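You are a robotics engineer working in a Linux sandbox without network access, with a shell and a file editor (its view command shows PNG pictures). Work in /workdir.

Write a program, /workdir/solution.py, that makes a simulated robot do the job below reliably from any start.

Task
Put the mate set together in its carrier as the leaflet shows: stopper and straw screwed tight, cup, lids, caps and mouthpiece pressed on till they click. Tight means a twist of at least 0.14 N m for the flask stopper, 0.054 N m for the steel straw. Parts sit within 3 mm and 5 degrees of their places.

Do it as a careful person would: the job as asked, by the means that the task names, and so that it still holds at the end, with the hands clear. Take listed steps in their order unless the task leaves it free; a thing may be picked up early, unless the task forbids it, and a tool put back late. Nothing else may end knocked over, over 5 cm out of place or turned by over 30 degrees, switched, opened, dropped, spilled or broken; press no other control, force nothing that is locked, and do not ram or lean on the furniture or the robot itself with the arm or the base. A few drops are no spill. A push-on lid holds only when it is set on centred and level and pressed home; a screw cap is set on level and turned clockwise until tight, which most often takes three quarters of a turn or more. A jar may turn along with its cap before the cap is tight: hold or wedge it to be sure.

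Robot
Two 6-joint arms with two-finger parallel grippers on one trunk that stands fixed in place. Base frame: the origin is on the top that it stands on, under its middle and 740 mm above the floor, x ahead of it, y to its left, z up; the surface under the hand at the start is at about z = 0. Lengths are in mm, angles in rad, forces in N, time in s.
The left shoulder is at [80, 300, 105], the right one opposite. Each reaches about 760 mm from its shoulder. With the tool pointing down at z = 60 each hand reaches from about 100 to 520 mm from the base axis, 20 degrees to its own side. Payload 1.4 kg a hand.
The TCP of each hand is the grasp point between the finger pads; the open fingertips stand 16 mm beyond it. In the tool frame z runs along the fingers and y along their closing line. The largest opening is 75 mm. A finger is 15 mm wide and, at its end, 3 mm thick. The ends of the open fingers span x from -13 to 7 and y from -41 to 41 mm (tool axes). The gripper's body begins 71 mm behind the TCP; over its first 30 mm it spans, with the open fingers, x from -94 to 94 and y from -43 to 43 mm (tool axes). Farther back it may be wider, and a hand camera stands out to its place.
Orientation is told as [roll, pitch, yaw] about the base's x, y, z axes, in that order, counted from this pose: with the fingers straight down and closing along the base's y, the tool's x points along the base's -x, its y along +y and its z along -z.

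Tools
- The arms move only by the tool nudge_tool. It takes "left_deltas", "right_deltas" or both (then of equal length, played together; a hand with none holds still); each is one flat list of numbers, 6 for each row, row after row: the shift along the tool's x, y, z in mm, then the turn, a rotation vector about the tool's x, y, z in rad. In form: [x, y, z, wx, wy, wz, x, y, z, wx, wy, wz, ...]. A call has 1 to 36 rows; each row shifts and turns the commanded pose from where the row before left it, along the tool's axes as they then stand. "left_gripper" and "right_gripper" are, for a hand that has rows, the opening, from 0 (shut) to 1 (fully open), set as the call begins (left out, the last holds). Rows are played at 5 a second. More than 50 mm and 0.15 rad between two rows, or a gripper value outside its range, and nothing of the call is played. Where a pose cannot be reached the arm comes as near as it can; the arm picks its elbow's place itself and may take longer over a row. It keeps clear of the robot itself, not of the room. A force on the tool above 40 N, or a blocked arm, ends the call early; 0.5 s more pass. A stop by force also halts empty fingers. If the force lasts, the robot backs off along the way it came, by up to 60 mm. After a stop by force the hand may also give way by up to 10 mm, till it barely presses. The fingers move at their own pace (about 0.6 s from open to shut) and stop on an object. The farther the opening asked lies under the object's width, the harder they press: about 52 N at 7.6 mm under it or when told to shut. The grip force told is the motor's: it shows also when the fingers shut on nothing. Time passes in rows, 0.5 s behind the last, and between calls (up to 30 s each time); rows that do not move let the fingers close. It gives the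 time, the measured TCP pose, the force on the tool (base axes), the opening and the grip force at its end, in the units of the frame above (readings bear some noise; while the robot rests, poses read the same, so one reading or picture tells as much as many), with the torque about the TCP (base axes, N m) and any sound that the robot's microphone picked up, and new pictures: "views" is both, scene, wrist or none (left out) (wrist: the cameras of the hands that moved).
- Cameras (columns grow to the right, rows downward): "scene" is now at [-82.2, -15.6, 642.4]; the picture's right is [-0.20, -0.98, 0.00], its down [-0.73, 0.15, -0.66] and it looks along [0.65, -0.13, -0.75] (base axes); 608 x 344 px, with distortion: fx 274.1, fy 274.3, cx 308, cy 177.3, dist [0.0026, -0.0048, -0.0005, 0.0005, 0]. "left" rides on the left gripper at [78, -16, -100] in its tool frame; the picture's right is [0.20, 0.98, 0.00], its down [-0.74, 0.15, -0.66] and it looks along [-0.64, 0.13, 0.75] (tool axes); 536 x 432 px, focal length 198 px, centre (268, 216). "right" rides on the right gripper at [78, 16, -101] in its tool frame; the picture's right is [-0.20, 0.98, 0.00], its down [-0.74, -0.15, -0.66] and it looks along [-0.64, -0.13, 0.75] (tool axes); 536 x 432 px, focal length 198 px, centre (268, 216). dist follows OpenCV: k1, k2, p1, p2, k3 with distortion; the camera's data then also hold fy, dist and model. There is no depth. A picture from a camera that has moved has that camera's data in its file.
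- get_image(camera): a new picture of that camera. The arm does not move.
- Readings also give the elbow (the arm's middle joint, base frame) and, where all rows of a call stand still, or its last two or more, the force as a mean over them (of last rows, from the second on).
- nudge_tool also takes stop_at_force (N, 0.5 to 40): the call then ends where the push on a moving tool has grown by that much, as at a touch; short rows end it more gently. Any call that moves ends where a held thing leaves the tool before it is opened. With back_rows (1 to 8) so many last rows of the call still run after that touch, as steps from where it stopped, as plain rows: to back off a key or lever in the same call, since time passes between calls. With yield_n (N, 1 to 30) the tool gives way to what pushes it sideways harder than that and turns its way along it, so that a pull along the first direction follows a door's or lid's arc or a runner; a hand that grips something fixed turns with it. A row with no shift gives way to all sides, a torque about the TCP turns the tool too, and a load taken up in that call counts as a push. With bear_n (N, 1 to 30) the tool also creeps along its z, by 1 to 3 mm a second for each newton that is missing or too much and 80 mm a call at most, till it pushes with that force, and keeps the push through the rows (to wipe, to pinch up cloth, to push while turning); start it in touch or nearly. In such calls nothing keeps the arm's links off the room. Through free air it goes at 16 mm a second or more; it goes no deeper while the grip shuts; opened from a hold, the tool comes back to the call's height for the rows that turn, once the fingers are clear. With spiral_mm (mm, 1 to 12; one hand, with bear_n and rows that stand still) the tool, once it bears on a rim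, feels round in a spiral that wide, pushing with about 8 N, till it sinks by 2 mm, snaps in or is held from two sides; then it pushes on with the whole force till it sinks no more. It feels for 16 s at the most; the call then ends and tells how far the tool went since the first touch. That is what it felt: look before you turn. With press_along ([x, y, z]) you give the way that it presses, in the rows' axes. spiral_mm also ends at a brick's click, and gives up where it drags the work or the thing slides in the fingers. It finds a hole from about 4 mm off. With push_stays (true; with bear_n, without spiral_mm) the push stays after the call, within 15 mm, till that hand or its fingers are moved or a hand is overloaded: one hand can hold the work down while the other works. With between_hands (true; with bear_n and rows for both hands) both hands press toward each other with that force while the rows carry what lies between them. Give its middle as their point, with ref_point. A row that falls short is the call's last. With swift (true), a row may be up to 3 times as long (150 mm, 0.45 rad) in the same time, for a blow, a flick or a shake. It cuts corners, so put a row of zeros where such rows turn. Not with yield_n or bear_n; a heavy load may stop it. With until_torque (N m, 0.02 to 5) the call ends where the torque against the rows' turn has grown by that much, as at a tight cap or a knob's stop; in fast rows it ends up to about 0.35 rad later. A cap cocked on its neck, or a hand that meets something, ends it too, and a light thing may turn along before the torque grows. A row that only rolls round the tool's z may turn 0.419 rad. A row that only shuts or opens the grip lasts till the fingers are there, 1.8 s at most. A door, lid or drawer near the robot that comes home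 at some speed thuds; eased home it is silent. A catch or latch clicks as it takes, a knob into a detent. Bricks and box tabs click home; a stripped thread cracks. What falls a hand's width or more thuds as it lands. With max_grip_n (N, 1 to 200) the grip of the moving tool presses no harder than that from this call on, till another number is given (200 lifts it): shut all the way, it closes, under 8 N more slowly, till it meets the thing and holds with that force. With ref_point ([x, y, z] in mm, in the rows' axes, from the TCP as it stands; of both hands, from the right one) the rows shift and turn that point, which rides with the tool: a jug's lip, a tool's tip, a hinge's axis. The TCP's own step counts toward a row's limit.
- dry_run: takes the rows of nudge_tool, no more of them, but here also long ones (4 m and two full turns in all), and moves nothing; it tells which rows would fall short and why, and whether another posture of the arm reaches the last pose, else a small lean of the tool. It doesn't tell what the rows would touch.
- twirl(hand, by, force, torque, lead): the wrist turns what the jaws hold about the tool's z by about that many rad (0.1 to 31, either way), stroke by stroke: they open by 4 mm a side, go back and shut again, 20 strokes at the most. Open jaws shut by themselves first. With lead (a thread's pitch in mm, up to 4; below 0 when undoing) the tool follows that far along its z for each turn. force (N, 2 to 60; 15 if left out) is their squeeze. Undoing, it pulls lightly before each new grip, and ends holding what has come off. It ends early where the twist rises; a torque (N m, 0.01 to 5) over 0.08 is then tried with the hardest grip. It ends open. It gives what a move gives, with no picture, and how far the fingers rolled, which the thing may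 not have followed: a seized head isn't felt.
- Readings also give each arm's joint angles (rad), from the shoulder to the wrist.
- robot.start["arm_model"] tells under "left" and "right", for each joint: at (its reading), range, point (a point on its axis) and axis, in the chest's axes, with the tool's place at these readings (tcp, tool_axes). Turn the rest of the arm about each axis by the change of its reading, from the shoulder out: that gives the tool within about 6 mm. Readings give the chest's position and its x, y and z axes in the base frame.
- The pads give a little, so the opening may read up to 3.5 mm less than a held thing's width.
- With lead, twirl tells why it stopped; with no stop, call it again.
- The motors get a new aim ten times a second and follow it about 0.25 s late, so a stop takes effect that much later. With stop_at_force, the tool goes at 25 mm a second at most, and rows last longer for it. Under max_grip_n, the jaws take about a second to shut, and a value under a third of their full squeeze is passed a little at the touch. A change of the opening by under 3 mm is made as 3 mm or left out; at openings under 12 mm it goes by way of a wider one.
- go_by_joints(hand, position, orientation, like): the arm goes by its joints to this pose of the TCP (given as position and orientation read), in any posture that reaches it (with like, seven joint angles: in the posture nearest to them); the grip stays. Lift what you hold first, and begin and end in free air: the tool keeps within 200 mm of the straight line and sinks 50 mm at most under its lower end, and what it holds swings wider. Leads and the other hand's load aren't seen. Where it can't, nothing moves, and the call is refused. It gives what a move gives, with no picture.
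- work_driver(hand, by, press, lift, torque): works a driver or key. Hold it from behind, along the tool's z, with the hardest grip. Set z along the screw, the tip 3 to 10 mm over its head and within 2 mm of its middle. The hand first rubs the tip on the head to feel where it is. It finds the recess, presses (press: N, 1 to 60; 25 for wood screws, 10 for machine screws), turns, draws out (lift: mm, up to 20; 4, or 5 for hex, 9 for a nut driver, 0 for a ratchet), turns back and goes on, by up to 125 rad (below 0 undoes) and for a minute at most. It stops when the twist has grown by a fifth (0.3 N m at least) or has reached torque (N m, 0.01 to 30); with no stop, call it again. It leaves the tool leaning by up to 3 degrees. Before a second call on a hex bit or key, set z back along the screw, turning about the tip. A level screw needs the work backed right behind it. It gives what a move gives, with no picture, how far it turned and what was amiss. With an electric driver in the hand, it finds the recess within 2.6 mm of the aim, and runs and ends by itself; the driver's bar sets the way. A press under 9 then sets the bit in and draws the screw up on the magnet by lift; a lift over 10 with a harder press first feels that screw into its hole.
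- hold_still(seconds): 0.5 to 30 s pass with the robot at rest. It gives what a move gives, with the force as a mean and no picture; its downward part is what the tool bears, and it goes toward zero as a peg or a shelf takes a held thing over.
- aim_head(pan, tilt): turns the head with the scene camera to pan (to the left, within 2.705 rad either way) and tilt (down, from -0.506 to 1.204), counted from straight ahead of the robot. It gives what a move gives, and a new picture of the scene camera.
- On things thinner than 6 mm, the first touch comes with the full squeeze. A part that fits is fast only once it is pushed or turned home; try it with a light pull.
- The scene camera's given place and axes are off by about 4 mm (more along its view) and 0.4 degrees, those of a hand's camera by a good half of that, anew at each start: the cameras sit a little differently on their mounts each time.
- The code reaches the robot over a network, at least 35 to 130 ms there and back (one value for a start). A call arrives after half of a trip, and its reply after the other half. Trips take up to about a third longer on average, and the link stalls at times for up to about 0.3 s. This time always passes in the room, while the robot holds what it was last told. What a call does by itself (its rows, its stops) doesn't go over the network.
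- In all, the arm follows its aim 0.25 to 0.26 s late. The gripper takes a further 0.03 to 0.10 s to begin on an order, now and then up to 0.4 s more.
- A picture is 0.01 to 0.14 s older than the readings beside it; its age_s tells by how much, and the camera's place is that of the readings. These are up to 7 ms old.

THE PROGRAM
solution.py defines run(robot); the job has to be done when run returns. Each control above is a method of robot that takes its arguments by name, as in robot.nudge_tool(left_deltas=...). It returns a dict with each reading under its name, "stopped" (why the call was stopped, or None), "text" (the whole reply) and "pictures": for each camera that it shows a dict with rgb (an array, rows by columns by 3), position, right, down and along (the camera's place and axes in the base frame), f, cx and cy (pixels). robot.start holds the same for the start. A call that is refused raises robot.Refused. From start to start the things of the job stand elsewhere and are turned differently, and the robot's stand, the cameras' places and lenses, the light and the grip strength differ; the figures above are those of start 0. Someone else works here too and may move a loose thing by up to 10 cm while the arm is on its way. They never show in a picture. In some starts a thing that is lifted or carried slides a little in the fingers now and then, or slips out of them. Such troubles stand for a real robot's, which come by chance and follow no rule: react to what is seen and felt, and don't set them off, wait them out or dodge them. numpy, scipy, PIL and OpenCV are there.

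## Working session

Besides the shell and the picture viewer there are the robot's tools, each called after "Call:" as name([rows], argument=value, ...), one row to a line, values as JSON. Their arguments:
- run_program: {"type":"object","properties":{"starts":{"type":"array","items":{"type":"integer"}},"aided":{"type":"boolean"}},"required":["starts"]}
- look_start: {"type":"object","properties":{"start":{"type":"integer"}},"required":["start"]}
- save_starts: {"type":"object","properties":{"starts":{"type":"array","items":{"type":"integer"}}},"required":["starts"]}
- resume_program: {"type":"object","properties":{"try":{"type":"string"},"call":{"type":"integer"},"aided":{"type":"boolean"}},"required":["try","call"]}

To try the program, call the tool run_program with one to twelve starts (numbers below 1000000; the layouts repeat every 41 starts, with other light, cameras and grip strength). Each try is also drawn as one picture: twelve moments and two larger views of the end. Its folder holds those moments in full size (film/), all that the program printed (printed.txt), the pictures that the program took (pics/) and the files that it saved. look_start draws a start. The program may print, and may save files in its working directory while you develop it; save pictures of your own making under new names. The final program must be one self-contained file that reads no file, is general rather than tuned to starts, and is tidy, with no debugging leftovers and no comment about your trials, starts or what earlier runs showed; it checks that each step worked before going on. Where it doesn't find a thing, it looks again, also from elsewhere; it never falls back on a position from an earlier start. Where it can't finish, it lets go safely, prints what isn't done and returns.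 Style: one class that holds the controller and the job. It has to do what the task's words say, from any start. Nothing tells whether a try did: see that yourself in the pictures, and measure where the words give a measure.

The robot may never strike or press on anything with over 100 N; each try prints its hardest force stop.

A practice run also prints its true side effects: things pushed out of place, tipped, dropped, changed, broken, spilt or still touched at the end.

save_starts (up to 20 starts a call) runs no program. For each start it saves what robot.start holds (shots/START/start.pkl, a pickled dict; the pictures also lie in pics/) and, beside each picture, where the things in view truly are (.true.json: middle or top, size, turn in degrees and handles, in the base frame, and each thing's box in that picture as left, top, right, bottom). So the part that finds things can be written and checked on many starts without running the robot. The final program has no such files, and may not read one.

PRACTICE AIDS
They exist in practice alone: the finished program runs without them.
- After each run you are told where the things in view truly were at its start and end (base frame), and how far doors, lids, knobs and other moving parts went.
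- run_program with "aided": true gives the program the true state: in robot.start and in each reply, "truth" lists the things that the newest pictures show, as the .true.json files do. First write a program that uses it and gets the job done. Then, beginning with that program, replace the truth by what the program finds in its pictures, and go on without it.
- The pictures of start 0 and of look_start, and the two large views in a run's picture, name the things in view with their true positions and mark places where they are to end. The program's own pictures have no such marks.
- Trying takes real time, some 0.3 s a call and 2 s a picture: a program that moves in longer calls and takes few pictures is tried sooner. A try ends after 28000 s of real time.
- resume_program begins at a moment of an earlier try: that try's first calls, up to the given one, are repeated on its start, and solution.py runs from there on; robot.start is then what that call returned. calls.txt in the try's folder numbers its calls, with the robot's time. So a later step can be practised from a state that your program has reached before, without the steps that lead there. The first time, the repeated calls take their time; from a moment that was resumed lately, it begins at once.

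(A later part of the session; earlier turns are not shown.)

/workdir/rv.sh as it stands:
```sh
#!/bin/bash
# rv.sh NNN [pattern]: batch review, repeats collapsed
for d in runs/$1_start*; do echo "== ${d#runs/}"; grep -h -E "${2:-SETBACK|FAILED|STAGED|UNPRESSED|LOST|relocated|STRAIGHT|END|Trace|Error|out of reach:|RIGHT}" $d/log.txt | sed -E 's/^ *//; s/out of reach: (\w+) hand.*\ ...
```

Call:
run_program(starts=[352,313,314,315,316,317,318,319,320,321,322,323], aided=true)

```text
start 352: the program ran to its end; ended at 2367 s after 1014 calls; force stops 0; side effects: none; picture: runs/045_start352/film.png
truly, at the start (base frame, mm): mate carrier middle [261.0, -81.0, 37.0], turned 99.0 degrees; red flask middle [610.0, 137.0, 31.0], turned -112.0 degrees; yerba tin middle [418.0, 61.0, 50.0], turned 92.0 degrees; sugar tin middle [209.0, -522.0, 39.0], turned 43.0 degrees; wooden mate cup middle [418.0, -491.0, 44.0], turned -170.0 degrees; straw filter middle [518.0, -463.0, 26.0], turned -177.0 degrees; flask stopper middle [376.0, 197.0, 16.0], turned 121.0 degrees; steel flask cup middle [464.0, -143.0, 27.0], turned -73.0 degrees; green pouring lid middle [495.0, -44.0, 21.0], turned -16.0 degrees; green spout cap middle [401.0, -61.0, 9.0], turned -173.0 degrees; yellow pouring lid middle [544.0, -578.0, 21.0], turned 136.0 degrees; yellow spout cap middle [346.0, -312.0, 9.0], turned -80.0 degrees; steel straw middle [468.0, -326.0, 72.0], turned -110.0 degrees; blue mouthpiece middle [451.0, -373.0, 42.0], turned -110.0 degrees; straw holder middle [468.0, -326.0, 20.0], turned -20.0 degrees
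truly, at the end (base frame, mm): mate carrier middle [261.0, -81.0, 37.0], turned 99.0 degrees; red flask middle [281.0, -203.0, 107.0], turned 29.0 degrees; yerba tin middle [269.0, -126.0, 64.0], turned 61.0 degrees; sugar tin middle [258.0, -57.0, 53.0], turned 151.0 degrees; wooden mate cup middle [246.0, 9.0, 58.0], turned -66.0 degrees; straw filter middle [238.0, 63.0, 40.0], turned -82.0 degrees; steel flask cup middle [281.0, -203.0, 198.0], turned -36.0 degrees; green pouring lid middle [269.0, -126.0, 128.0], turned -42.0 degrees; green spout cap middle [269.0, -126.0, 145.0], turned -178.0 degrees; yellow pouring lid middle [258.0, -57.0, 106.0], turned -120.0 degrees; yellow spout cap middle [258.0, -57.0, 123.0], turned -39.0 degrees; steel straw middle [238.0, 63.0, 122.0], turned -22.0 degrees; blue mouthpiece middle [238.0, 63.0, 185.0], turned -37.0 degrees
Setback: a thing was moved.
Setback: the flask is not where it was.
Setback: a thing was moved.
The mate set is put together.

start 313: the program ran to its end; ended at 1895 s after 831 calls; force stops 0; side effects: none; picture: runs/045_start313/film.png
truly, at the start (base frame, mm): mate carrier middle [247.0, 91.0, 37.0], turned -92.0 degrees; red flask middle [284.0, 529.0, 93.0], turned -118.0 degrees; yerba tin middle [504.0, 409.0, 50.0], turned -23.0 degrees; sugar tin middle [139.0, -76.0, 39.0], turned 84.0 degrees; wooden mate cup middle [289.0, -407.0, 44.0], turned 88.0 degrees; straw filter middle [244.0, -152.0, 26.0], turned 48.0 degrees; flask stopper middle [421.0, 308.0, 16.0], turned -70.0 degrees; steel flask cup middle [427.0, 101.0, 27.0], turned 59.0 degrees; green pouring lid middle [264.0, 395.0, 21.0], turned -41.0 degrees; green spout cap middle [341.0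, 170.0, 9.0], turned -22.0 degrees; yellow pouring lid middle [176.0, -209.0, 21.0], turned -135.0 degrees; yellow spout cap middle [472.0, -53.0, 9.0], turned -106.0 degrees; steel straw middle [348.0, -267.0, 72.0], turned -89.0 degrees; blue mouthpiece middle [349.0, -317.0, 42.0], turned -89.0 degrees; straw holder middle [348.0, -267.0, 20.0], turned 1.0 degrees; leaflet middle [620.0, 47.0, 133.0], turned -92.0 degrees
truly, at the end (base frame, mm): mate carrier middle [247.0, 91.0, 37.0], turned -92.0 degrees; red flask middle [251.0, 215.0, 107.0], turned -169.0 degrees; yerba tin middle [248.0, 136.0, 64.0], turned -78.0 degrees; sugar tin middle [246.0, 67.0, 53.0], turned 107.0 degrees; wooden mate cup middle [244.0, -2.0, 58.0], turned 171.0 degrees; straw filter middle [241.0, -55.0, 40.0], turned 85.0 degrees; steel flask cup middle [251.0, 215.0, 198.0], turned 76.0 degrees; green pouring lid middle [248.0, 136.0, 128.0], turned -129.0 degrees; green spout cap middle [248.0, 136.0, 145.0], turned -60.0 degrees; yellow pouring lid middle [246.0, 67.0, 106.0], turned -144.0 degrees; yellow spout cap middle [246.0, 67.0, 123.0], turned -51.0 degrees; steel straw middle [241.0, -55.0, 122.0], turned -35.0 degrees; blue mouthpiece middle [241.0, -55.0, 185.0], turned -33.0 degrees
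Setback: the sugar tin is not where it was.
The mate set is put together.

start 314: the program ran to its end; ended at 1774 s after 782 calls; force stops 0; side effects: none; picture: runs/045_start314/film.png
truly, at the start (base frame, mm): mate carrier middle [304.0, -3.0, 37.0], turned 151.0 degrees; red flask middle [540.0, 286.0, 93.0], turned 49.0 degrees; yerba tin middle [174.0, 189.0, 50.0], turned -70.0 degrees; sugar tin middle [440.0, -455.0, 39.0], turned 109.0 degrees; wooden mate cup middle [502.0, -321.0, 44.0], turned 27.0 degrees; straw filter middle [217.0, -207.0, 26.0], turned -61.0 degrees; flask stopper middle [369.0, 312.0, 16.0], turned -60.0 degrees; steel flask cup middle [293.0, 218.0, 27.0], turned 53.0 degrees; green spout cap middle [295.0, 350.0, 9.0], turned -152.0 degrees; yellow pouring lid middle [298.0, -307.0, 21.0], turned 43.0 degrees; yellow spout cap middle [272.0, -394.0, 9.0], turned 158.0 degrees; steel straw middle [390.0, -241.0, 72.0], turned -94.0 degrees; blue mouthpiece middle [387.0, -291.0, 42.0], turned -94.0 degrees; straw holder middle [390.0, -241.0, 20.0], turned -4.0 degrees; leaflet middle [616.0, -14.0, 133.0], turned -91.0 degrees
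truly, at the end (base frame, mm): mate carrier middle [304.0, -3.0, 37.0], turned 151.0 degrees; red flask middle [412.0, -64.0, 107.0], turned -4.0 degrees; yerba tin middle [344.0, -26.0, 64.0], turned -126.0 degrees; sugar tin middle [282.0, 8.0, 53.0], turned -174.0 degrees; wooden mate cup middle [224.0, 42.0, 58.0], turned 152.0 degrees; straw filter middle [176.0, 68.0, 40.0], turned -29.0 degrees; steel flask cup middle [412.0, -64.0, 198.0], turned -13.0 degrees; green pouring lid middle [344.0, -26.0, 128.0], turned -91.0 degrees; green spout cap middle [344.0, -26.0, 145.0], turned 158.0 degrees; yellow pouring lid middle [282.0, 8.0, 106.0], turned 53.0 degrees; yellow spout cap middle [282.0, 8.0, 123.0], turned -124.0 degrees; steel straw middle [176.0, 68.0, 122.0], turned -11.0 degrees; blue mouthpiece middle [176.0, 68.0, 185.0], turned -24.0 degrees
The mate set is put together.

start 315: the program ran to its end; ended at 2421 s after 1102 calls; force stops 0; side effects: none; picture: runs/045_start315/film.png
truly, at the start (base frame, mm): mate carrier middle [204.0, -47.0, 37.0], turned 78.0 degrees; red flask middle [581.0, 219.0, 93.0], turned -37.0 degrees; yerba tin middle [393.0, 365.0, 50.0], turned -89.0 degrees; sugar tin middle [439.0, -466.0, 39.0], turned -149.0 degrees; wooden mate cup middle [240.0, -382.0, 44.0], turned -38.0 degrees; straw filter middle [379.0, 19.0, 26.0], turned -103.0 degrees; flask stopper middle [252.0, 299.0, 16.0], turned 5.0 degrees; steel flask cup middle [448.0, 65.0, 27.0], turned -146.0 degrees; green pouring lid middle [551.0, 372.0, 21.0], turned -145.0 degrees; green spout cap middle [397.0, 261.0, 9.0], turned 120.0 degrees; yellow pouring lid middle [471.0, -110.0, 21.0], turned 139.0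 degrees; yellow spout cap middle [526.0, -355.0, 9.0], turned -138.0 degrees; steel straw middle [421.0, -335.0, 72.0], turned -97.0 degrees; blue mouthpiece middle [415.0, -385.0, 42.0], turned -97.0 degrees; straw holder middle [421.0, -335.0, 20.0], turned -7.0 degrees; leaflet middle [642.0, -66.0, 133.0], turned -87.0 degrees
truly, at the end (base frame, mm): mate carrier middle [204.0, -47.0, 37.0], turned 78.0 degrees; red flask middle [177.0, -169.0, 107.0], turned -110.0 degrees; yerba tin middle [194.0, -91.0, 64.0], turned -171.0 degrees; sugar tin middle [209.0, -24.0, 53.0], turned -63.0 degrees; wooden mate cup middle [223.0, 43.0, 58.0], turned 75.0 degrees; straw filter middle [235.0, 96.0, 40.0], turned -103.0 degrees; steel flask cup middle [177.0, -169.0, 198.0], turned 174.0 degrees; green pouring lid middle [194.0, -91.0, 128.0], turned 125.0 degrees; green spout cap middle [194.0, -91.0, 145.0], turned 44.0 degrees; yellow pouring lid middle [209.0, -24.0, 106.0], turned 165.0 degrees; yellow spout cap middle [209.0, -24.0, 123.0], turned -81.0 degrees; steel straw middle [235.0, 96.0, 122.0], turned 9.0 degrees; blue mouthpiece middle [235.0, 96.0, 185.0], turned -16.0 degrees
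Setback: a thing was moved.
Setback: the steel cup does not go into its place.
The mate set is put together.

start 316: the program ran to its end; ended at 1785 s after 784 calls; force stops 0; side effects: none; picture: runs/045_start316/film.png
truly, at the start (base frame, mm): mate carrier middle [254.0, -211.0, 37.0], turned -90.0 degrees; red flask middle [354.0, 269.0, 93.0], turned -111.0 degrees; yerba tin middle [375.0, 131.0, 50.0], turned -67.0 degrees; sugar tin middle [355.0, -508.0, 39.0], turned -129.0 degrees; wooden mate cup middle [509.0, -582.0, 44.0], turned -43.0 degrees; straw filter middle [382.0, -120.0, 26.0], turned -98.0 degrees; flask stopper middle [370.0, -60.0, 16.0], turned 120.0 degrees; steel flask cup middle [574.0, 236.0, 27.0], turned -62.0 degrees; green pouring lid middle [189.0, 251.0, 21.0], turned 173.0 degrees; green spout cap middle [332.0, 31.0, 9.0], turned -158.0 degrees; yellow pouring lid middle [437.0, -304.0, 21.0], turned -69.0 degrees; yellow spout cap middle [222.0, -553.0, 9.0], turned -152.0 degrees; steel straw middle [355.0, -330.0, 72.0], turned -93.0 degrees; blue mouthpiece middle [352.0, -380.0, 42.0], turned -93.0 degrees; straw holder middle [355.0, -330.0, 20.0], turned -3.0 degrees; leaflet middle [614.0, -108.0, 133.0], turned -94.0 degrees
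truly, at the end (base frame, mm): mate carrier middle [254.0, -211.0, 37.0], turned -90.0 degrees; red flask middle [254.0, -87.0, 107.0], turned -170.0 degrees; yerba tin middle [254.0, -164.0, 64.0], turned -107.0 degrees; sugar tin middle [254.0, -235.0, 53.0], turned -99.0 degrees; wooden mate cup middle [253.0, -304.0, 58.0], turned 44.0 degrees; straw filter middle [253.0, -356.0, 40.0], turned -92.0 degrees; steel flask cup middle [254.0, -87.0, 198.0], turned -118.0 degrees; green pouring lid middle [254.0, -164.0, 128.0], turned 130.0 degrees; green spout cap middle [254.0, -164.0, 145.0], turned -59.0 degrees; yellow pouring lid middle [254.0, -235.0, 106.0], turned -16.0 degrees; yellow spout cap middle [254.0, -235.0, 123.0], turned -77.0 degrees; steel straw middle [253.0, -356.0, 122.0], turned -83.0 degrees; blue mouthpiece middle [253.0, -356.0, 185.0], turned -127.0 degrees
The mate set is put together.

start 317: the program ran to its end; ended at 1962 s after 888 calls; force stops 0; side effects: none; picture: runs/045_start317/film.png
truly, at the start (base frame, mm): mate carrier middle [187.0, 80.0, 37.0], turned -86.0 degrees; red flask middle [360.0, 247.0, 93.0], turned -90.0 degrees; yerba tin middle [600.0, 530.0, 50.0], turned -11.0 degrees; sugar tin middle [344.0, 59.0, 39.0], turned -10.0 degrees; wooden mate cup middle [389.0, -327.0, 44.0], turned -101.0 degrees; straw filter middle [269.0, -183.0, 26.0], turned 57.0 degrees; flask stopper middle [434.0, -20.0, 16.0], turned 147.0 degrees; steel flask cup middle [458.0, 338.0, 27.0], turned -2.0 degrees; green pouring lid middle [336.0, 400.0, 21.0], turned 43.0 degrees; green spout cap middle [280.0, 192.0, 9.0], turned 89.0 degrees; yellow pouring lid middle [523.0, -196.0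, 21.0], turned -70.0 degrees; yellow spout cap middle [360.0, -19.0, 9.0], turned 84.0 degrees; steel straw middle [434.0, -169.0, 72.0], turned -102.0 degrees; blue mouthpiece middle [424.0, -218.0, 42.0], turned -102.0 degrees; straw holder middle [434.0, -169.0, 20.0], turned -12.0 degrees; leaflet middle [625.0, 78.0, 133.0], turned -97.0 degrees
truly, at the end (base frame, mm): mate carrier middle [187.0, 80.0, 37.0], turned -86.0 degrees; red flask middle [178.0, 204.0, 107.0], turned -125.0 degrees; yerba tin middle [184.0, 125.0, 64.0], turned -55.0 degrees; sugar tin middle [189.0, 55.0, 53.0], turned -32.0 degrees; wooden mate cup middle [194.0, -13.0, 58.0], turned -28.0 degrees; straw filter middle [197.0, -66.0, 40.0], turned 91.0 degrees; steel flask cup middle [178.0, 204.0, 198.0], turned -47.0 degrees; green pouring lid middle [184.0, 125.0, 128.0], turned -30.0 degrees; green spout cap middle [184.0, 125.0, 145.0], turned 73.0 degrees; yellow pouring lid middle [189.0, 55.0, 106.0], turned 9.0 degrees; yellow spout cap middle [189.0, 55.0, 123.0], turned 93.0 degrees; steel straw middle [197.0, -66.0, 122.0], turned -29.0 degrees; blue mouthpiece middle [197.0, -66.0, 185.0], turned -54.0 degrees
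Setback: the mate cup is not where it was.
The mate set is put together.

start 318: the program ran to its end; ended at 2073 s after 916 calls; force stops 0; side effects: none; picture: runs/045_start318/film.png
truly, at the start (base frame, mm): mate carrier middle [247.0, 44.0, 37.0], turned -171.0 degrees; red flask middle [289.0, 174.0, 93.0], turned -91.0 degrees; yerba tin middle [647.0, 241.0, 50.0], turned -131.0 degrees; sugar tin middle [390.0, -535.0, 39.0], turned -127.0 degrees; wooden mate cup middle [306.0, -85.0, 44.0], turned 16.0 degrees; straw filter middle [628.0, -372.0, 26.0], turned 26.0 degrees; flask stopper middle [430.0, 216.0, 16.0], turned 16.0 degrees; steel flask cup middle [446.0, -92.0, 27.0], turned -58.0 degrees; green pouring lid middle [456.0, 393.0, 21.0], turned 76.0 degrees; green spout cap middle [491.0, 180.0, 9.0], turned 146.0 degrees; yellow pouring lid middle [250.0, -338.0, 21.0], turned -98.0 degrees; yellow spout cap middle [312.0, -407.0, 9.0], turned 139.0 degrees; steel straw middle [443.0, -335.0, 72.0], turned -111.0 degrees; blue mouthpiece middle [426.0, -382.0, 42.0], turned -111.0 degrees; straw holder middle [443.0, -335.0, 20.0], turned -21.0 degrees; leaflet middle [659.0, -101.0, 133.0], turned -89.0 degrees
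truly, at the end (base frame, mm): mate carrier middle [247.0, 44.0, 37.0], turned -171.0 degrees; red flask middle [370.0, 64.0, 107.0], turned -115.0 degrees; yerba tin middle [292.0, 51.0, 64.0], turned -150.0 degrees; sugar tin middle [224.0, 40.0, 53.0], turned -27.0 degrees; wooden mate cup middle [158.0, 30.0, 58.0], turned 26.0 degrees; straw filter middle [104.0, 21.0, 40.0], turned 8.0 degrees; steel flask cup middle [370.0, 64.0, 198.0], turned -37.0 degrees; green pouring lid middle [292.0, 51.0, 128.0], turned 50.0 degrees; green spout cap middle [292.0, 51.0, 145.0], turned 161.0 degrees; yellow pouring lid middle [224.0, 40.0, 106.0], turned -22.0 degrees; yellow spout cap middle [224.0, 40.0, 123.0], turned -134.0 degrees; steel straw middle [104.0, 21.0, 122.0], turned -13.0 degrees; blue mouthpiece middle [104.0, 21.0, 185.0], turned 7.0 degrees
The mate set is put together.

start 319: the program ran to its end; ended at 2002 s after 886 calls; force stops 0; side effects: none; picture: runs/045_start319/film.png
truly, at the start (base frame, mm): mate carrier middle [251.0, -238.0, 37.0], turned 99.0 degrees; red flask middle [340.0, 117.0, 93.0], turned 14.0 degrees; yerba tin middle [417.0, -41.0, 50.0], turned -151.0 degrees; sugar tin middle [444.0, -648.0, 39.0], turned -86.0 degrees; wooden mate cup middle [394.0, -285.0, 44.0], turned -176.0 degrees; straw filter middle [213.0, -503.0, 26.0], turned 11.0 degrees; flask stopper middle [481.0, 85.0, 16.0], turned -141.0 degrees; steel flask cup middle [458.0, -176.0, 27.0], turned -23.0 degrees; green pouring lid middle [498.0, 183.0, 21.0], turned 41.0 degrees; green spout cap middle [430.0, 29.0, 9.0], turned 1.0 degrees; yellow pouring lid middle [477.0, -294.0, 21.0], turned 31.0 degrees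; yellow spout cap middle [346.0, -494.0, 9.0], turned 64.0 degrees; steel straw middle [447.0, -447.0, 72.0], turned -107.0 degrees; blue mouthpiece middle [433.0, -495.0, 42.0], turned -107.0 degrees; straw holder middle [447.0, -447.0, 20.0], turned -17.0 degrees
truly, at the end (base frame, mm): mate carrier middle [251.0, -238.0, 37.0], turned 99.0 degrees; red flask middle [269.0, -361.0, 107.0], turned -169.0 degrees; yerba tin middle [258.0, -283.0, 64.0], turned 141.0 degrees; sugar tin middle [248.0, -214.0, 53.0], turned -42.0 degrees; wooden mate cup middle [238.0, -147.0, 58.0], turned -98.0 degrees; straw filter middle [230.0, -94.0, 40.0], turned 97.0 degrees; steel flask cup middle [269.0, -361.0, 198.0], turned -57.0 degrees; green pouring lid middle [258.0, -283.0, 128.0], turned -15.0 degrees; green spout cap middle [258.0, -283.0, 145.0], turned -71.0 degrees; yellow pouring lid middle [248.0, -214.0, 106.0], turned 89.0 degrees; yellow spout cap middle [248.0, -214.0, 123.0], turned 99.0 degrees; steel straw middle [230.0, -94.0, 122.0], turned -24.0 degrees; blue mouthpiece middle [229.0, -94.0, 185.0], turned -29.0 degrees
Setback: the fingers missed the mate cup.
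The mate set is put together.

start 320: the program ran to its end; ended at 2699 s after 1224 calls; force stops 0; side effects: none; picture: runs/045_start320/film.png
truly, at the start (base frame, mm): mate carrier middle [221.0, 7.0, 37.0], turned 85.0 degrees; red flask middle [353.0, -24.0, 93.0], turned 172.0 degrees; yerba tin middle [456.0, 203.0, 50.0], turned 169.0 degrees; sugar tin middle [573.0, -404.0, 39.0], turned -62.0 degrees; wooden mate cup middle [554.0, -567.0, 44.0], turned -159.0 degrees; straw filter middle [342.0, -111.0, 26.0], turned -143.0 degrees; flask stopper middle [371.0, 438.0, 16.0], turned 14.0 degrees; steel flask cup middle [483.0, 42.0, 27.0], turned 123.0 degrees; green pouring lid middle [683.0, 236.0, 21.0], turned 160.0 degrees; green spout cap middle [387.0, 253.0, 9.0], turned -83.0 degrees; yellow pouring lid middle [410.0, -121.0, 21.0], turned -93.0 degrees; yellow spout cap middle [284.0, -362.0, 9.0], turned -51.0 degrees; steel straw middle [405.0, -391.0, 72.0], turned -96.0 degrees; blue mouthpiece middle [400.0, -441.0, 42.0], turned -96.0 degrees; straw holder middle [405.0, -391.0, 20.0], turned -6.0 degrees; leaflet middle [666.0, -45.0, 133.0], turned -91.0 degrees
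truly, at the end (base frame, mm): mate carrier middle [221.0, 7.0, 37.0], turned 85.0 degrees; red flask middle [211.0, -116.0, 107.0], turned 144.0 degrees; yerba tin middle [218.0, -39.0, 64.0], turned 118.0 degrees; sugar tin middle [222.0, 30.0, 53.0], turned 13.0 degrees; wooden mate cup middle [229.0, 100.0, 58.0], turned -75.0 degrees; straw filter middle [233.0, 152.0, 40.0], turned -95.0 degrees; steel flask cup middle [211.0, -116.0, 198.0], turned 85.0 degrees; green pouring lid middle [218.0, -39.0, 128.0], turned 101.0 degrees; green spout cap middle [218.0, -39.0, 145.0], turned -163.0 degrees; yellow pouring lid middle [222.0, 30.0, 106.0], turned -57.0 degrees; yellow spout cap middle [222.0, 30.0, 123.0], turned 28.0 degrees; steel straw middle [233.0, 152.0, 122.0], turned 11.0 degrees; blue mouthpiece middle [233.0, 152.0, 185.0], turned -4.0 degrees
Setback: the straw does not go into its place.
Setback: the mouthpiece does not go into its place.
The mate set is put together.

start 321: the program ran to its end; ended at 1925 s after 866 calls; force stops 0; side effects: none; picture: runs/045_start321/film.png
truly, at the start (base frame, mm): mate carrier middle [252.0, -196.0, 37.0], turned 89.0 degrees; red flask middle [468.0, 351.0, 93.0], turned -89.0 degrees; yerba tin middle [215.0, 244.0, 50.0], turned -78.0 degrees; sugar tin middle [402.0, -514.0, 39.0], turned -164.0 degrees; wooden mate cup middle [372.0, -124.0, 44.0], turned -71.0 degrees; straw filter middle [451.0, -215.0, 26.0], turned 125.0 degrees; flask stopper middle [506.0, -21.0, 16.0], turned -8.0 degrees; steel flask cup middle [312.0, 57.0, 27.0], turned 175.0 degrees; green pouring lid middle [545.0, 184.0, 21.0], turned 86.0 degrees; green spout cap middle [422.0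, 46.0, 9.0], turned -157.0 degrees; yellow pouring lid middle [523.0, -485.0, 21.0], turned 37.0 degrees; yellow spout cap middle [680.0, -495.0, 9.0], turned 141.0 degrees; steel straw middle [381.0, -351.0, 72.0], turned -110.0 degrees; blue mouthpiece middle [365.0, -398.0, 42.0], turned -110.0 degrees; straw holder middle [381.0, -351.0, 20.0], turned -20.0 degrees; leaflet middle [661.0, -151.0, 133.0], turned -91.0 degrees
truly, at the end (base frame, mm): mate carrier middle [252.0, -196.0, 37.0], turned 89.0 degrees; red flask middle [249.0, -320.0, 107.0], turned -177.0 degrees; yerba tin middle [252.0, -241.0, 64.0], turned -90.0 degrees; sugar tin middle [254.0, -172.0, 53.0], turned -98.0 degrees; wooden mate cup middle [255.0, -105.0, 58.0], turned -44.0 degrees; straw filter middle [256.0, -50.0, 40.0], turned 87.0 degrees; steel flask cup middle [249.0, -320.0, 198.0], turned 169.0 degrees; green pouring lid middle [252.0, -241.0, 128.0], turned 29.0 degrees; green spout cap middle [252.0, -241.0, 145.0], turned 107.0 degrees; yellow pouring lid middle [254.0, -172.0, 106.0], turned 125.0 degrees; yellow spout cap middle [254.0, -172.0, 123.0], turned -173.0 degrees; steel straw middle [256.0, -50.0, 122.0], turned 7.0 degrees; blue mouthpiece middle [256.0, -50.0, 185.0], turned -62.0 degrees
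The mate set is put together.

start 322: the program ran to its end; ended at 2099 s after 921 calls; force stops 0; side effects: none; picture: runs/045_start322/film.png
truly, at the start (base frame, mm): mate carrier middle [321.0, -13.0, 37.0], turned 31.0 degrees; red flask middle [413.0, 225.0, 93.0], turned 90.0 degrees; yerba tin middle [300.0, 249.0, 50.0], turned -60.0 degrees; sugar tin middle [236.0, -317.0, 39.0], turned -27.0 degrees; wooden mate cup middle [639.0, -307.0, 44.0], turned 23.0 degrees; steel flask cup middle [395.0, 325.0, 27.0], turned 65.0 degrees; green spout cap middle [529.0, 377.0, 9.0], turned -4.0 degrees; yellow pouring lid middle [324.0, -450.0, 21.0], turned 110.0 degrees; yellow spout cap middle [569.0, -287.0, 9.0], turned 163.0 degrees; steel straw middle [463.0, -300.0, 72.0], turned -89.0 degrees; blue mouthpiece middle [464.0, -350.0, 42.0], turned -89.0 degrees; straw holder middle [463.0, -300.0, 20.0], turned 1.0 degrees; leaflet middle [640.0, 15.0, 133.0], turned -95.0 degrees
truly, at the end (base frame, mm): mate carrier middle [321.0, -13.0, 37.0], turned 31.0 degrees; red flask middle [214.0, -78.0, 107.0], turned 31.0 degrees; yerba tin middle [281.0, -37.0, 64.0], turned -70.0 degrees; sugar tin middle [341.0, -1.0, 53.0], turned 61.0 degrees; wooden mate cup middle [400.0, 34.0, 58.0], turned 46.0 degrees; straw filter middle [447.0, 62.0, 40.0], turned 30.0 degrees; steel flask cup middle [214.0, -78.0, 198.0], turned -6.0 degrees; green pouring lid middle [281.0, -37.0, 128.0], turned 132.0 degrees; green spout cap middle [281.0, -37.0, 145.0], turned -115.0 degrees; yellow pouring lid middle [341.0, -1.0, 106.0], turned -151.0 degrees; yellow spout cap middle [341.0, -1.0, 123.0], turned -128.0 degrees;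 steel straw middle [447.0, 62.0, 122.0], turned -22.0 degrees; blue mouthpiece middle [447.0, 62.0, 185.0], turned -36.0 degrees
Setback: the right hand was stopped short of its place.
The mate set is put together.

start 323: the program ran to its end; ended at 2123 s after 922 calls; force stops 0; side effects: none; picture: runs/045_start323/film.png
truly, at the start (base frame, mm): mate carrier middle [165.0, 38.0, 37.0], turned 93.0 degrees; red flask middle [129.0, 390.0, 93.0], turned -27.0 degrees; yerba tin middle [513.0, 620.0, 50.0], turned 66.0 degrees; sugar tin middle [449.0, -336.0, 39.0], turned -127.0 degrees; wooden mate cup middle [409.0, 186.0, 44.0], turned -94.0 degrees; straw filter middle [477.0, -24.0, 26.0], turned 126.0 degrees; flask stopper middle [299.0, 98.0, 16.0], turned 81.0 degrees; steel flask cup middle [308.0, 674.0, 27.0], turned 23.0 degrees; green pouring lid middle [351.0, 347.0, 21.0], turned 115.0 degrees; green spout cap middle [459.0, 373.0, 9.0], turned -3.0 degrees; yellow pouring lid middle [450.0, -191.0, 21.0], turned -79.0 degrees; yellow spout cap middle [391.0, 67.0, 9.0], turned 123.0 degrees; steel straw middle [340.0, -121.0, 72.0], turned -111.0 degrees; blue mouthpiece middle [322.0, -167.0, 42.0], turned -111.0 degrees; straw holder middle [340.0, -121.0, 20.0], turned -21.0 degrees; leaflet middle [617.0, 164.0, 133.0], turned -91.0 degrees
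truly, at the end (base frame, mm): mate carrier middle [165.0, 38.0, 37.0], turned 93.0 degrees; red flask middle [171.0, -86.0, 107.0], turned -169.0 degrees; yerba tin middle [168.0, -8.0, 64.0], turned -51.0 degrees; sugar tin middle [164.0, 62.0, 53.0], turned -45.0 degrees; wooden mate cup middle [159.0, 130.0, 58.0], turned 179.0 degrees; straw filter middle [157.0, 184.0, 40.0], turned 93.0 degrees; steel flask cup middle [171.0, -86.0, 198.0], turned -108.0 degrees; green pouring lid middle [168.0, -8.0, 128.0], turned 35.0 degrees; green spout cap middle [168.0, -8.0, 145.0], turned -79.0 degrees; yellow pouring lid middle [164.0, 62.0, 106.0], turned -16.0 degrees; yellow spout cap middle [164.0, 62.0, 123.0], turned 92.0 degrees; steel straw middle [157.0, 184.0, 122.0], turned -42.0 degrees; blue mouthpiece middle [157.0, 184.0, 185.0], turned -65.0 degrees
Setback: no way to bring the yerba tin to its place.
Setback: no way to bring the yerba tin to its place.
Setback: no way to bring the yerba tin to its place.
Setback: the fingers missed the yellow lid.
The mate set is put together.
```

```bash
cd /workdir && ./rv.sh 045 | head -120
```

```text
== 045_start313
39 SETBACK sugar tin : the sugar tin is not where it was | sugar tin:53
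43 relocated sugar tin by 53 sugar tin yaw 84 z 0 tilt 0 xy [146.0, -24.0] [145.89 -23.82]
828 STRAIGHT? straw yaw -35 z 58 tilt 0 xy [241.0, -55.0]
END  | left [] | 
== 045_start314
780 STRAIGHT? straw yaw -11 z 58 tilt 0 xy [176.0, 68.0]
END  | left [] | 
== 045_start315
240 relocated steel cup by 72 steel cup yaw -147 z 0 tilt 0 xy [470.0, -3.0] [469.75  -7.61]
240 SETBACK filter : a thing was moved | 
910 UNPRESSED steel cup push 3
910 SETBACK steel cup : the steel cup does not go into its place | 
1099 STRAIGHT? straw yaw 9 z 58 tilt 0 xy [235.0, 96.0]
END  | left [] | 
== 045_start316
781 STRAIGHT? straw yaw -83 z 58 tilt 0 xy [253.0, -356.0]
END  | left [] | 
== 045_start317
206 SETBACK mate cup : the mate cup is not where it was | mate cup:71
210 relocated mate cup by 70 mate cup yaw -110 z 0 tilt 0 xy [386.0, -398.0] [ 385.91 -397.07]
886 STRAIGHT? straw yaw -29 z 58 tilt 0 xy [197.0, -66.0]
END  | left [] | 
== 045_start318
914 STRAIGHT? straw yaw -13 z 58 tilt 0 xy [104.0, 21.0]
END  | left [] | 
== 045_start319
243 SETBACK mate cup : the fingers missed the mate cup | mate cup:46
255 relocated mate cup by 43 mate cup yaw -178 z 0 tilt 0 xy [353.0, -268.0] [ 356.26 -267.44]
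882 STRAIGHT? straw yaw -24 z 58 tilt 0 xy [230.0, -94.0]
END  | left [] | 
== 045_start320
410 SETBACK straw : the straw does not go into its place | 
988 UNPRESSED mouthpiece push 3
988 SETBACK mouthpiece : the mouthpiece does not go into its place | 
1220 STRAIGHT? straw yaw 11 z 58 tilt 0 xy [233.0, 152.0]
END  | left [] | 
== 045_start321
64 STAGED yellow cap
862 STRAIGHT? straw yaw 7 z 58 tilt 0 xy [256.0, -50.0]
END  | left [] | 
== 045_start322
195 SETBACK filter : the right hand was stopped short of its place | 
918 STRAIGHT? straw yaw -22 z 58 tilt 0 xy [447.0, 62.0]
END  | left [] | 
== 045_start323
96 SETBACK yerba tin : no way to bring the yerba tin to its place | 
99 SETBACK yerba tin : no way to bring the yerba tin to its place | 
110 relocated yerba tin by 1 yerba tin yaw 66 z 0 tilt 0 xy [513.0, 620.0] [515. 622.]
168 relocated yerba tin by 0 yerba tin yaw 66 z 0 tilt 0 xy [513.0, 620.0] [513.5 621.5]
607 SETBACK yellow lid : the fingers missed the yellow lid | yellow lid:73
619 relocated yellow lid by 72 yellow lid yaw -80 z 0 tilt 0 xy [398.0, -241.0] [ 398.8  -240.15]
916 STRAIGHT? straw yaw -42 z 58 tilt 0 xy [157.0, 184.0]
END  | left [] | 
(+1 repeats)
== 045_start352
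27 relocated flask by 28 flask yaw -112 z -13 tilt 92 xy [610.0, 137.0] [566.4 122.4]
85 relocated flask by 45 flask yaw -112 z -13 tilt 92 xy [610.0, 137.0] [565.2 167.6]
85 SETBACK yerba tin : a thing was moved | flask:54
149 SETBACK flask : the flask is not where it was | flask:54
162 relocated flask by 43 flask yaw -112 z -13 tilt 92 xy [610.0, 137.0] [606.  153.2]
162 relocated flask by 102 flask yaw -112 z -13 tilt 92 xy [610.0, 137.0] [696.78 107.48]
198 relocated flask by 0 flask yaw -90 z -12 tilt 90 xy [420.0, 271.0] [513.59 272.34]
237 relocated flask by 10 flask yaw 158 z -10 tilt 90 xy [266.0, 317.0] [233.36 233.09]
349 relocated mate cup by 54 mate cup yaw -171 z 0 tilt 0 xy [364.0, -497.0] [ 364.85 -498.47]
349 SETBACK filter : a thing was moved | 
1008 STRAIGHT? straw yaw -22 z 58 tilt 0 xy [238.0, 63.0]
END  | left [] | 
```

```bash
cd /workdir && cat lg.sh; echo ---323; ./lg.sh runs/045_start323 90 230 | cut -c1-170 | head -50
```

```text
#!/bin/bash
# lg.sh RUN [from] [to]
grep -v -e settle -e "{'stops so far': [0-9]*}" /workdir/runs/$1/log.txt | awk -v a=${2:-0} -v b=${3:-99999} '{n=($1=="CK")?last:$1+0; if($1!="CK" && n>0) last=n; if(last>=a && last<=b) print}' | sed 's/^ *//' | cut -c1-${W:-170}
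---323grep: /workdir/runs/runs/045_start323/log.txt: No such file or directory
```

```bash
cd /workdir && cat src/55_plans.py
```

```text
    # --------------------------------------------------------------------------------------------- choosing the grips

    def grasp_poses(self, hand, name, t, tilts=TILTS):
        """Poses, by tilt and by yaw, that grip a part at the frame t; the fingers close across a part that lies."""
        pinch = self.pinch[name]
        if lying(t):
            yaws = bearing_of(t[:3, 2]) + pinch.skew + np.array([0, np.pi])
        else:
            yaws = bearing_of(t[:3, 3] - arm_base(hand)) + SWINGS
        return pinching(pinch, t, yaws, tilts[:, None])

    def spread_for(self, name):
        """The opening with which the fingers come to a part and leave it."""
        return min(self.pinch[name].width + 16, WIDEST)

    def top_over_pinch(self, name, t):
        return outline_of(name, t)[:, 2].max() - to_world(t, self.pinch[name].point)[2]

    def lift_of(self, name, t=None):
        """How far the open fingers rise from their grip on a part, here or at the frame t, till they clear its top."""
        return max(self.top_over_pinch(name, self.where(name) if t is None else t) + 21, 35)

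    def parked_obstacles(self, hand, without):
        """What is in a hand's way while the other arm is parked."""
        return self.obstacles(without=without) + self.arm_prisms(OTHER[hand], tool_frame(sided(OTHER[hand], PARK)))

    def room_over(self, hand, name, t, poses, prisms):
        """For grasp poses by tilt and by yaw: the room over the part, with the hand tilted up to three steps more."""
        over = tool_frame(poses + [0, 0, self.lift_of(name, t) + 3, 0, 0])
        room = self.room(hand, over, self.spread_for(name), prisms, enough=14)
        return np.max([room[np.minimum(np.arange(len(room)) + more, len(room) - 1)] - 2 * more for more in range(4)], 0)

    def entry_of(self, name, goal):
        """The height over its goal at which a part is clear of all that stands on the goal's base."""
        return goal.depth + 14 + 16 * (name == "steel cup" and goal.depth > 0)

    def grasp_merits(self, hand, name, t, seated=False, firmness=0.25, tilts=TILTS):
        """Grasp poses and their merits: the room that they leave, there and lifted, their ease, view and strength."""
        poses, part = self.grasp_poses(hand, name, t, tilts), PARTS[name]
        prisms = np.array(self.parked_obstacles(hand, [name, part.base if seated else name]))
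        prisms[prisms[:, 8] < outline_of(name, t)[:, 2].min() + 2, 8] -= 7
        room = np.min([self.room(hand, tool_frame(poses + [0, 0, z, 0, 0]), self.spread_for(name), prisms, enough=14)
                       for z in (0, self.entry_of(name, part) + 5 if seated else LIFT)]
                      + [self.room_over(hand, name, t, poses, prisms)], 0)
        swings = wrapped(poses[..., 3] - bearing_of(t[:3, 3] - arm_base(hand)))
        ease = -4 * np.abs(poses[..., 4] - part.tilt) - 1.2 * np.abs(swings - 0.7 * (seated and part.fit == "screw"))
        lenses = (tool_frame(poses + [0, 0, self.lift_of(name, t) / 2, 0, 0]) @ MOUNTS[hand])[..., None, :3, 3]
        sight = lenses + (to_world(t, self.pinch[name].point) - lenses) * np.linspace(0.1, 0.9, 7)[:, None]
        ease -= 7 * (prism_gaps(sight, 0, 0, prisms, 1).min(-1) < 0)
        if seated and part.fit == "push":
            ease -= firmness * (FIRMEST - self.strength(hand, tool_frame(poses)).clip(0, FIRMEST))
        return poses, np.where(room > 3, room + np.maximum(ease, -50), -99)

    def best_grip(self, name):
        """The hand and the pose that best grip a part on its seat and bear on it."""
        options = []
        for hand in HANDS:
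            poses, merits = self.grasp_merits(hand, name, self.where(name), seated=True, firmness=1.3)
            options.append((merits.max(), hand, poses.reshape(-1, 5)[np.argmax(merits)]))
        merit, hand, pose = best_of(options)
        if merit < -50:
            raise self.cramped(f"no room to grip the {name}")
        return hand, pose

    def legs(self, hand, name, start, spot=None):
        """The ways in which a hand can take a part from the frame start to its seat or to a spot, the best first."""
        part, seated = PARTS[name], spot is None
        picks, first = self.grasp_merits(hand, name, start)
        if first.max() < -50:
            return []
        end = self.where(part.base) @ part.seat if seated else spot
        places, second = self.grasp_merits(hand, name, end, seated)
        merits = first[:, :, None] + second[:, None, :] + 2 * np.minimum(first[:, :, None], second[:, None, :])
        if name == "filter" and seated:
            turn = places[:, None, :, 3] - picks[:, :, None, 3] - heading(end) + heading(start)
            merits[np.abs(wrapped(turn, np.pi)) > 0.11] = -999
        legs = []
        for tilt, table in enumerate(merits):
            a, b = np.unravel_index(np.argmax(table), table.shape)
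            if table[a, b] > -50:
                goal = part if seated else resting_place(None, spot)
                legs.append(SimpleNamespace(merit=table[a, b] / 4, hand=hand, pick=picks[tilt, a],
                                            place=places[tilt, b], goal=goal))
        return sorted(legs, key=lambda leg: -leg.merit)

    def passable(self, name, leg):
        """Whether there is a clear way for a leg's load."""
        load = self.load_of(name, np.linalg.inv(tool_frame(leg.pick)) @ self.where(name), upright(self.where(name)))
        start, goal = leg.pick + [0, 0, LIFT, 0, 0], leg.place + [0, 0, self.entry_of(name, leg.goal), 0, 0]
        prisms = self.parked_obstacles(leg.hand, [name])
        return self.route(leg.hand, start, goal, self.pinch[name].width, prisms, load, 200) is not None

    def free_spots(self, name):
        """Frames of some roomy places on the table for a part, apart from each other."""
        spots = np.array([[x, y, 5] for x in range(140, 520, 30) for y in range(-360, 361, 30)], float)
        gaps = prism_gaps(spots, SHAPES[name].radius, 0, self.obstacles(without=[name]) + FIXTURES, 70)
        order = np.argsort(0.1 * np.linalg.norm(spots - [300, 0, 0], axis=1) - gaps)
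        chosen = []
        for spot in spots[order][gaps[order] > 20]:
            if len(chosen) < 12 and all(np.linalg.norm(spot - other) > 55 for other in chosen):
                chosen.append(spot)
        yaws = np.arange(0, np.pi, 0.8) if name == "filter" else [0]
        return [standing(*spot[:2], yaw) for spot in chosen for yaw in yaws]

    def ways_down(self, hand, name):
        """Legs by which a hand can stand the part that it holds on the table."""
        tilt, legs = np.argmin(np.abs(TILTS - pose_of(np.linalg.inv(self.where(name)) @ self.where(hand))[4])), []
        for spot in self.free_spots(name):
            poses, merits = (table[tilt] for table in self.grasp_merits(hand, name, spot))
            if merits.max() > -50:
                legs.append(SimpleNamespace(hand=hand, place=poses[np.argmax(merits)], goal=resting_place(None, spot)))
        return legs

    def plan(self, name):
        """The next leg of a part's way to its seat: straight there, or to a free spot from which it gets there."""
        if not upright(self.where(name)):
            return self.righting(name) or self.dislodging(name)
        legs = [leg for hand in HANDS for leg in self.legs(hand, name, self.where(name))]
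        direct = next((leg for leg in sorted(legs, key=lambda leg: -leg.merit)[:6] if self.passable(name, leg)), None)
        if direct and (direct.merit > 5 or name in STORED):
            return direct
        return self.relay(name, self, direct.merit + 5 if direct else -50) or direct

    def relay(self, name, later, least=-50):
        """A leg, of more than the least merit, to a free spot from which a part gets to its seat in the later scene."""
        relays = []
        for spot in self.free_spots(name) if name != "straw" else []:
            onward = max((leg.merit for hand in HANDS for leg in later.legs(hand, name, spot)), default=-99)
            relays += [(min(leg.merit, onward) + 0.1 * (leg.merit + onward), leg) for hand in HANDS if onward > -50
                       for leg in self.legs(hand, name, self.where(name), spot)[:2]]
        relays = sorted(relays, key=lambda pair: -pair[0])[:12]
        return next((leg for merit, leg in relays if merit > least and self.passable(name, leg)), None)

    def holds(self, hand, name, frames, seated=False):
        """Rows of pose, merit, the tilt that the hand would have with the part upright, and the number of the frame."""
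        rows = []
        for number, t in enumerate(frames):
            poses, merits = self.grasp_merits(hand, name, t, seated, tilts=ALL_TILTS)
            lean = np.arctan2(t[0, 2] * np.cos(poses[..., 3]) + t[1, 2] * np.sin(poses[..., 3]), t[2, 2])
            rows += list(np.dstack([poses, merits, poses[..., 4] + lean, np.full(merits.shape, number)])[merits > -50])
        return np.reshape(rows, (-1, 8))

    def resting_frames(self, name, lean):
        """Frames at which a part can rest on the table with this lean."""
        yaws = np.arange(0, 2 * np.pi, np.pi / 8) if 0 < lean < 3 else [0]
        spots = self.free_spots(name)[::4 if name == "filter" else 1][:8]
        frames = [standing(*spot[:2, 3], yaw) @ leaning(name, lean) for spot in spots for yaw in yaws]
        prisms = self.obstacles(without=[name]) + FIXTURES
        return [t for t in frames if prism_gaps(outline_of(name, t), 0, 0, prisms, 20).min() > 15]

    def righting(self, name):
        """The next leg for a fallen part: onto its foot, or else to where it can be taken for the leg after.

        The straw cannot stand, so it goes to its seat.
        """
        form, later = SHAPES[name], None
        tipping = np.arctan2(form.edges[form.edges[:, 2] < 0.5, 0].max(), form.height / 2)
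        picks = {hand: self.holds(hand, name, [self.where(name)]) for hand in HANDS}
        postures = [(0, max(0.9 * tipping - 0.1, 0)), (FALLEN[name].leans[0], 0.15), (np.pi, 0)]
        for lean, slack in postures[:2] if lying(self.where(name)) else postures:
            seated = name == "straw" and not lean
            frames = [self.seat_of(PARTS[name])] if seated else self.resting_frames(name, lean)
            places = {hand: self.holds(hand, name, frames, seated) for hand in HANDS}
            onward, options = np.full(len(frames), -99.0), []
            for hand in HANDS if later else ():
                np.maximum.at(onward, places[hand][:, 7].astype(int),
                              pairings(places[hand], later[0][hand], later[1])[0].max(1, initial=-99))
            for hand, rows in places.items():
                if later:
                    rows[:, 5] = np.minimum(rows[:, 5], onward[rows[:, 7].astype(int)]) + 0.01 * rows[:, 5]
                merits, miss = pairings(picks[hand], rows, slack)
                options += [(merits[a, b], hand, picks[hand][a], rows[b], miss[a, b])
                            for a, b in np.argwhere(merits > -50)]
            for merit, hand, pick, place, miss in sorted(options, key=lambda option: -option[0])[:40:4]:
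                seat = self.leaned_seat(name, place, place[6] - place[4] + miss)
                goal = PARTS[name] if seated else resting_place(None, seat)
                leg = SimpleNamespace(merit=merit, hand=hand, pick=pick[:5], place=place[:5], goal=goal)
                if self.passable(name, leg):
                    return leg
            later = places, slack
        return None

    def dislodging(self, name):
        """A leg that takes a part from where it lies too cramped for its proper grip, and lays it down in the open."""
        t, options = self.where(name), []
        for doubt, pinch in odd_pinches(name) if lying(t) else ():
            self.pinch[name] = pinch
            for hand in HANDS:
                options += [(row[5] - 5 * doubt, hand, pinch, row[:5]) for row in self.holds(hand, name, [t])]
        seats = self.resting_frames(name, np.arccos(t[2, 2])) if options else []
        for _, hand, pinch, pick in sorted(options, key=lambda option: -option[0])[:18:3]:
            self.pinch[name] = pinch
            end, legs = int(np.cos(pick[3] - bearing_of(t[:3, 2]) - pinch.skew) < 0), []
            for seat in seats:
                poses, merits = self.grasp_merits(hand, name, seat, tilts=pick[4:])
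                legs.append(SimpleNamespace(merit=merits[0, end], hand=hand, pick=pick, place=poses[0, end],
                                            goal=resting_place(None, seat)))
            for leg in sorted(legs, key=lambda leg: -leg.merit)[:2]:
                if leg.merit > -50 and self.passable(name, leg):
                    return leg
        return None

    def leaned_seat(self, name, pose, lean):
        """The frame of a part that touches the table under the fingertips at a pose, and leans toward its yaw."""
        t = standing(0, 0, pose[3]) @ leaning(name, lean)
        return frame((to_world(tool_frame(pose[:5]), PINCH * UP) - to_world(t, self.pinch[name].point)) * [1, 1, 0]) @ t

    def foreseen(self, name):
        """A copy of the job as it will stand when a part's turn has come."""
        later = copy.copy(self)
        for key in ("things", "slots", "pinch", "missed", "fallen", "mean", "cov"):
            setattr(later, key, copy.copy(getattr(self, key)))
        for earlier in self.left[:self.left.index(name)]:
            later.put(earlier, self.place_of(earlier), np.zeros(6), PARTS[earlier].base)
        return later

    def sweep(self, hand, name, prisms, push=10):
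        """The best stroke by which a hand that can push so hard turns a part, and a pose at which to come and go."""
        poses, part, opening = self.grasp_poses(hand, name, self.where(name)), PARTS[name], self.spread_for(name)
        low, high, over = (self.room(hand, tool_frame(poses + [0, 0, z, 0, 0]), opening, prisms, enough=10) > 3
                           for z in (-part.rest, 14, self.lift_of(name) + 3))
        low &= self.strength(hand, tool_frame(poses)) > push
        best = SimpleNamespace(merit=-99, hand=hand, start=None, entry=None, turn=0, hold=None, push=push)
        for tilt, row in enumerate(poses):
            run, extra = 0, np.where(over[tilt:tilt + 4].any(0), over[tilt:tilt + 4].argmax(0), 999)
            for last, flag in enumerate(low[tilt] & high[tilt]):
                run = min(run + 1, 11) * flag
                turn, entry = (run - 1) * 0.2, min(range(last, last - run, -1), key=lambda k: extra[k], default=last)
                merit = (min(turn, 1.6) + 0.2 * turn - 1.5 * abs(TILTS[tilt] - part.tilt)
                         - 0.1 * abs(SWINGS[last] - turn / 2) - 0.1 * extra[entry] + 0.14 * (push - 10))
                if run > 2 and merit > best.merit:
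                    best.merit, best.start, best.entry, best.turn = merit, row[last], row[entry], turn
        return best

    def held_sweeps(self, hand, name):
        """Strokes by which a hand can turn a part while the other one holds the part's base from the side."""
        base, holder = PARTS[name].base, OTHER[hand]
        t, prisms = self.where(base), self.obstacles(without=self.family(base))
        outward = bearing_of(t[:3, 3] - arm_base(holder))
        poses = np.array([[*to_world(t, [0, 0, height]), outward + yaw, tilt]
                          for height in (95, 115, 135) for tilt in np.arange(0.9, 1.75, 0.15) for yaw in SWINGS])
        room = np.min([self.room(holder, tool_frame(poses) @ frame(-back * UP), WIDEST, prisms, enough=12)
                       for back in (0, 25, 55)], 0)
        sweeps = []
        for k in self.rng.permutation(np.flatnonzero(room > 4))[:50]:
            sweep = self.sweep(hand, name, prisms + self.arm_prisms(holder, tool_frame(poses[k]), WIDEST))
            sweep.hold, sweep.merit = poses[k], sweep.merit + 5 + room[k] / 20
            sweeps.append(sweep)
        return sweeps

    def best_sweep(self, name):
        """The best stroke for turning a part of those to which the hands find a way."""
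        base = PARTS[name].base
        sweeps = [self.sweep(hand, name, self.parked_obstacles(hand, [name, base]), push)
                  for hand in HANDS for push in ((10, 16, 20, 24) if base == "flask" else (10,))]
        sweeps += [sweep for hand in HANDS if base == "flask" for sweep in self.held_sweeps(hand, name)]
        for sweep in sorted((sweep for sweep in sweeps if sweep.turn), key=lambda sweep: -sweep.merit):
            hand, holder = sweep.hand, OTHER[sweep.hand]
            ways = [(hand, self.raised(hand, sweep.entry, self.lift_of(name) + 3), self.spread_for(name),
                     self.parked_obstacles(hand, []))]
            if sweep.hold is not None:
                ways.append((holder, pose_of(tool_frame(sweep.hold) @ frame(-55 * UP)), WIDEST,
                             self.obstacles() + self.arm_prisms(hand, tool_frame(sweep.entry), self.spread_for(name))))
            if all(self.route(mover, sided(mover, PARK), *way, None, 200) is not None for mover, *way in ways):
                return sweep
        raise self.cramped(f"no room to turn the {name}")
```

```bash
cd /workdir && echo ---323; ./lg.sh 045_start323 90 230 | head -44; echo ---322; ./lg.sh 045_start322 183 200 | head -14
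```

```text
---323
90 sugar tin lowered F[-1. -2.  0.] T[ 0.11 -0.04  0.01] op 43.5 g 28 off [-1.2  1.3  3.3] lean 0.2 true [0. 1.] dz 0.0 tilt 1
91 sugar tin delivered off [-1.3  0.4  2.7] lean 0.0 true [0. 1.] dz 0.0 tilt 1
95 sugar tin DONE off [-0.4  0.2 -0.4] lean 0.4 true [-1. -0.] dz 0.0 tilt 0
CK sugar tin call 95 332s wait 225 cpu 39 t 241 rss 335
95 ASSEMBLE yerba tin
96 plan NONE
96 SETBACK yerba tin : no way to bring the yerba tin to its place |  | missed set()
CK recover call 98 339s wait 230 cpu 40 t 249 rss 335
98 ASSEMBLE yerba tin
99 plan NONE
99 SETBACK yerba tin : no way to bring the yerba tin to its place |  | missed set()
CK recover call 101 346s wait 235 cpu 42 t 256 rss 335
101 ASSEMBLE yerba tin
107 SEARCH yerba tin yerba tin yaw 66 z 0 tilt 0 xy [513.0, 620.0]
110 relocated yerba tin by 1 yerba tin yaw 66 z 0 tilt 0 xy [513.0, 620.0] [515. 622.]
110 identify yerba tin 1 views [(68, 0, 0), (19, 180, 1), (-16, 90, 39)]  yerba tin yaw 66 z 0 tilt 0 xy [513.0, 620.0]
110 found yerba tin 
110 plan NONE
110 SETBACK yerba tin : no way to bring the yerba tin to its place |  | missed set()
CK recover call 112 385s wait 266 cpu 49 t 295 rss 335
112 ASSEMBLE flask
113 plan left merit 9.7 [127.06 386.69 136.65   1.12   0.5 ] [171.14 -81.24 150.72  -1.29   0.5 ] carrier 0.2s
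126 picked F[-1. -0. -4.] T[0.03 0.01 0.  ] op 57.2 g 51 flask yaw -27 z 37 tilt 0 xy [128.0, 390.0] pinch [ -0.   -0.1 126.7]
145 flask lined up 2 cams off [-0.1  0.2 26.1] lean 0.1 true [0. 1.] dz 27.0 tilt 0
151 flask lowered F[ 0. -2.  1.] T[-0.01  0.03 -0.01] op 57.2 g 50 off [-0.9  1.3  0.1] lean 0.4 true [0. 1.] dz 0.0 tilt 0
152 flask delivered off [ 0.2 -0.5 -0.1] lean 0.2 true [0. 1.] dz 0.0 tilt 0
156 flask DONE off [ 0.1 -0.5 -0.1] lean 0.2 true [1. 1.] dz 0.0 tilt 0
CK flask call 156 489s wait 362 cpu 56 t 388 rss 335
156 ASSEMBLE yerba tin
162 SEARCH yerba tin yerba tin yaw 66 z 0 tilt 0 xy [513.0, 620.0]
168 relocated yerba tin by 0 yerba tin yaw 66 z 0 tilt 0 xy [513.0, 620.0] [513.5 621.5]
168 identify yerba tin 3 views [(183, 0, 0), (46, 180, -5), (-94, 90, -3)]  yerba tin yaw 66 z 0 tilt 0 xy [513.0, 620.0]
168 found yerba tin 
168 plan left merit 12.8 [508.43 617.91  86.08   0.62   0.6 ] [167.17  -1.86 100.18  -1.43   0.6 ] carrier 0.3s
182 picked F[-2. -1. -4.] T[ 0.01 -0.01  0.  ] op 53.5 g 31 yerba tin yaw 66 z 42 tilt 1 xy [512.0, 620.0] pinch [ 0.5  0.2 77.9]
192 yerba tin lined up 2 cams off [-0.4  0.2 27.9] lean 0.2 true [-0. -1.] dz 28.0 tilt 0
198 yerba tin lowered F[-1.  1.  2.] T[-0.05  0.04  0.  ] op 53.5 g 30 off [-0.7  1.3  0.5] lean 0.2 true [ 1. -1.] dz 0.0 tilt 0
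199 yerba tin delivered off [-0.9  0.   0. ] lean 0.2 true [ 1. -1.] dz 0.0 tilt 0
203 yerba tin DONE off [-1.3 -0.2 -0.1] lean 0.4 true [ 1. -1.] dz 0.0 tilt 0
CK yerba tin call 203 618s wait 472 cpu 73 t 506 rss 335
203 ASSEMBLE filter
216 orient 4 views 126 -> 126 filter yaw 126 z 0 tilt 0 xy [477.0, -24.0]
216 plan right merit 12.7 [476.34 -28.11  55.6    1.18   0.4 ] [153.28 182.2   69.76   0.57   0.4 ] carrier 0.1s
---322
189 picked F[-1.  1. -2.] T[-0.03 -0.03 -0.04] op 12.8 g 24 filter yaw -87 z 36 tilt 1 xy [241.0, -472.0] pinch [-0.   0.2 44.1]
194 !! stopped in row 3 (right hand): the arm was blocked (forearm on something outside); the commanded pose is now the measured one
195 SETBACK filter : the right hand was stopped short of its place |  | missed set()
```

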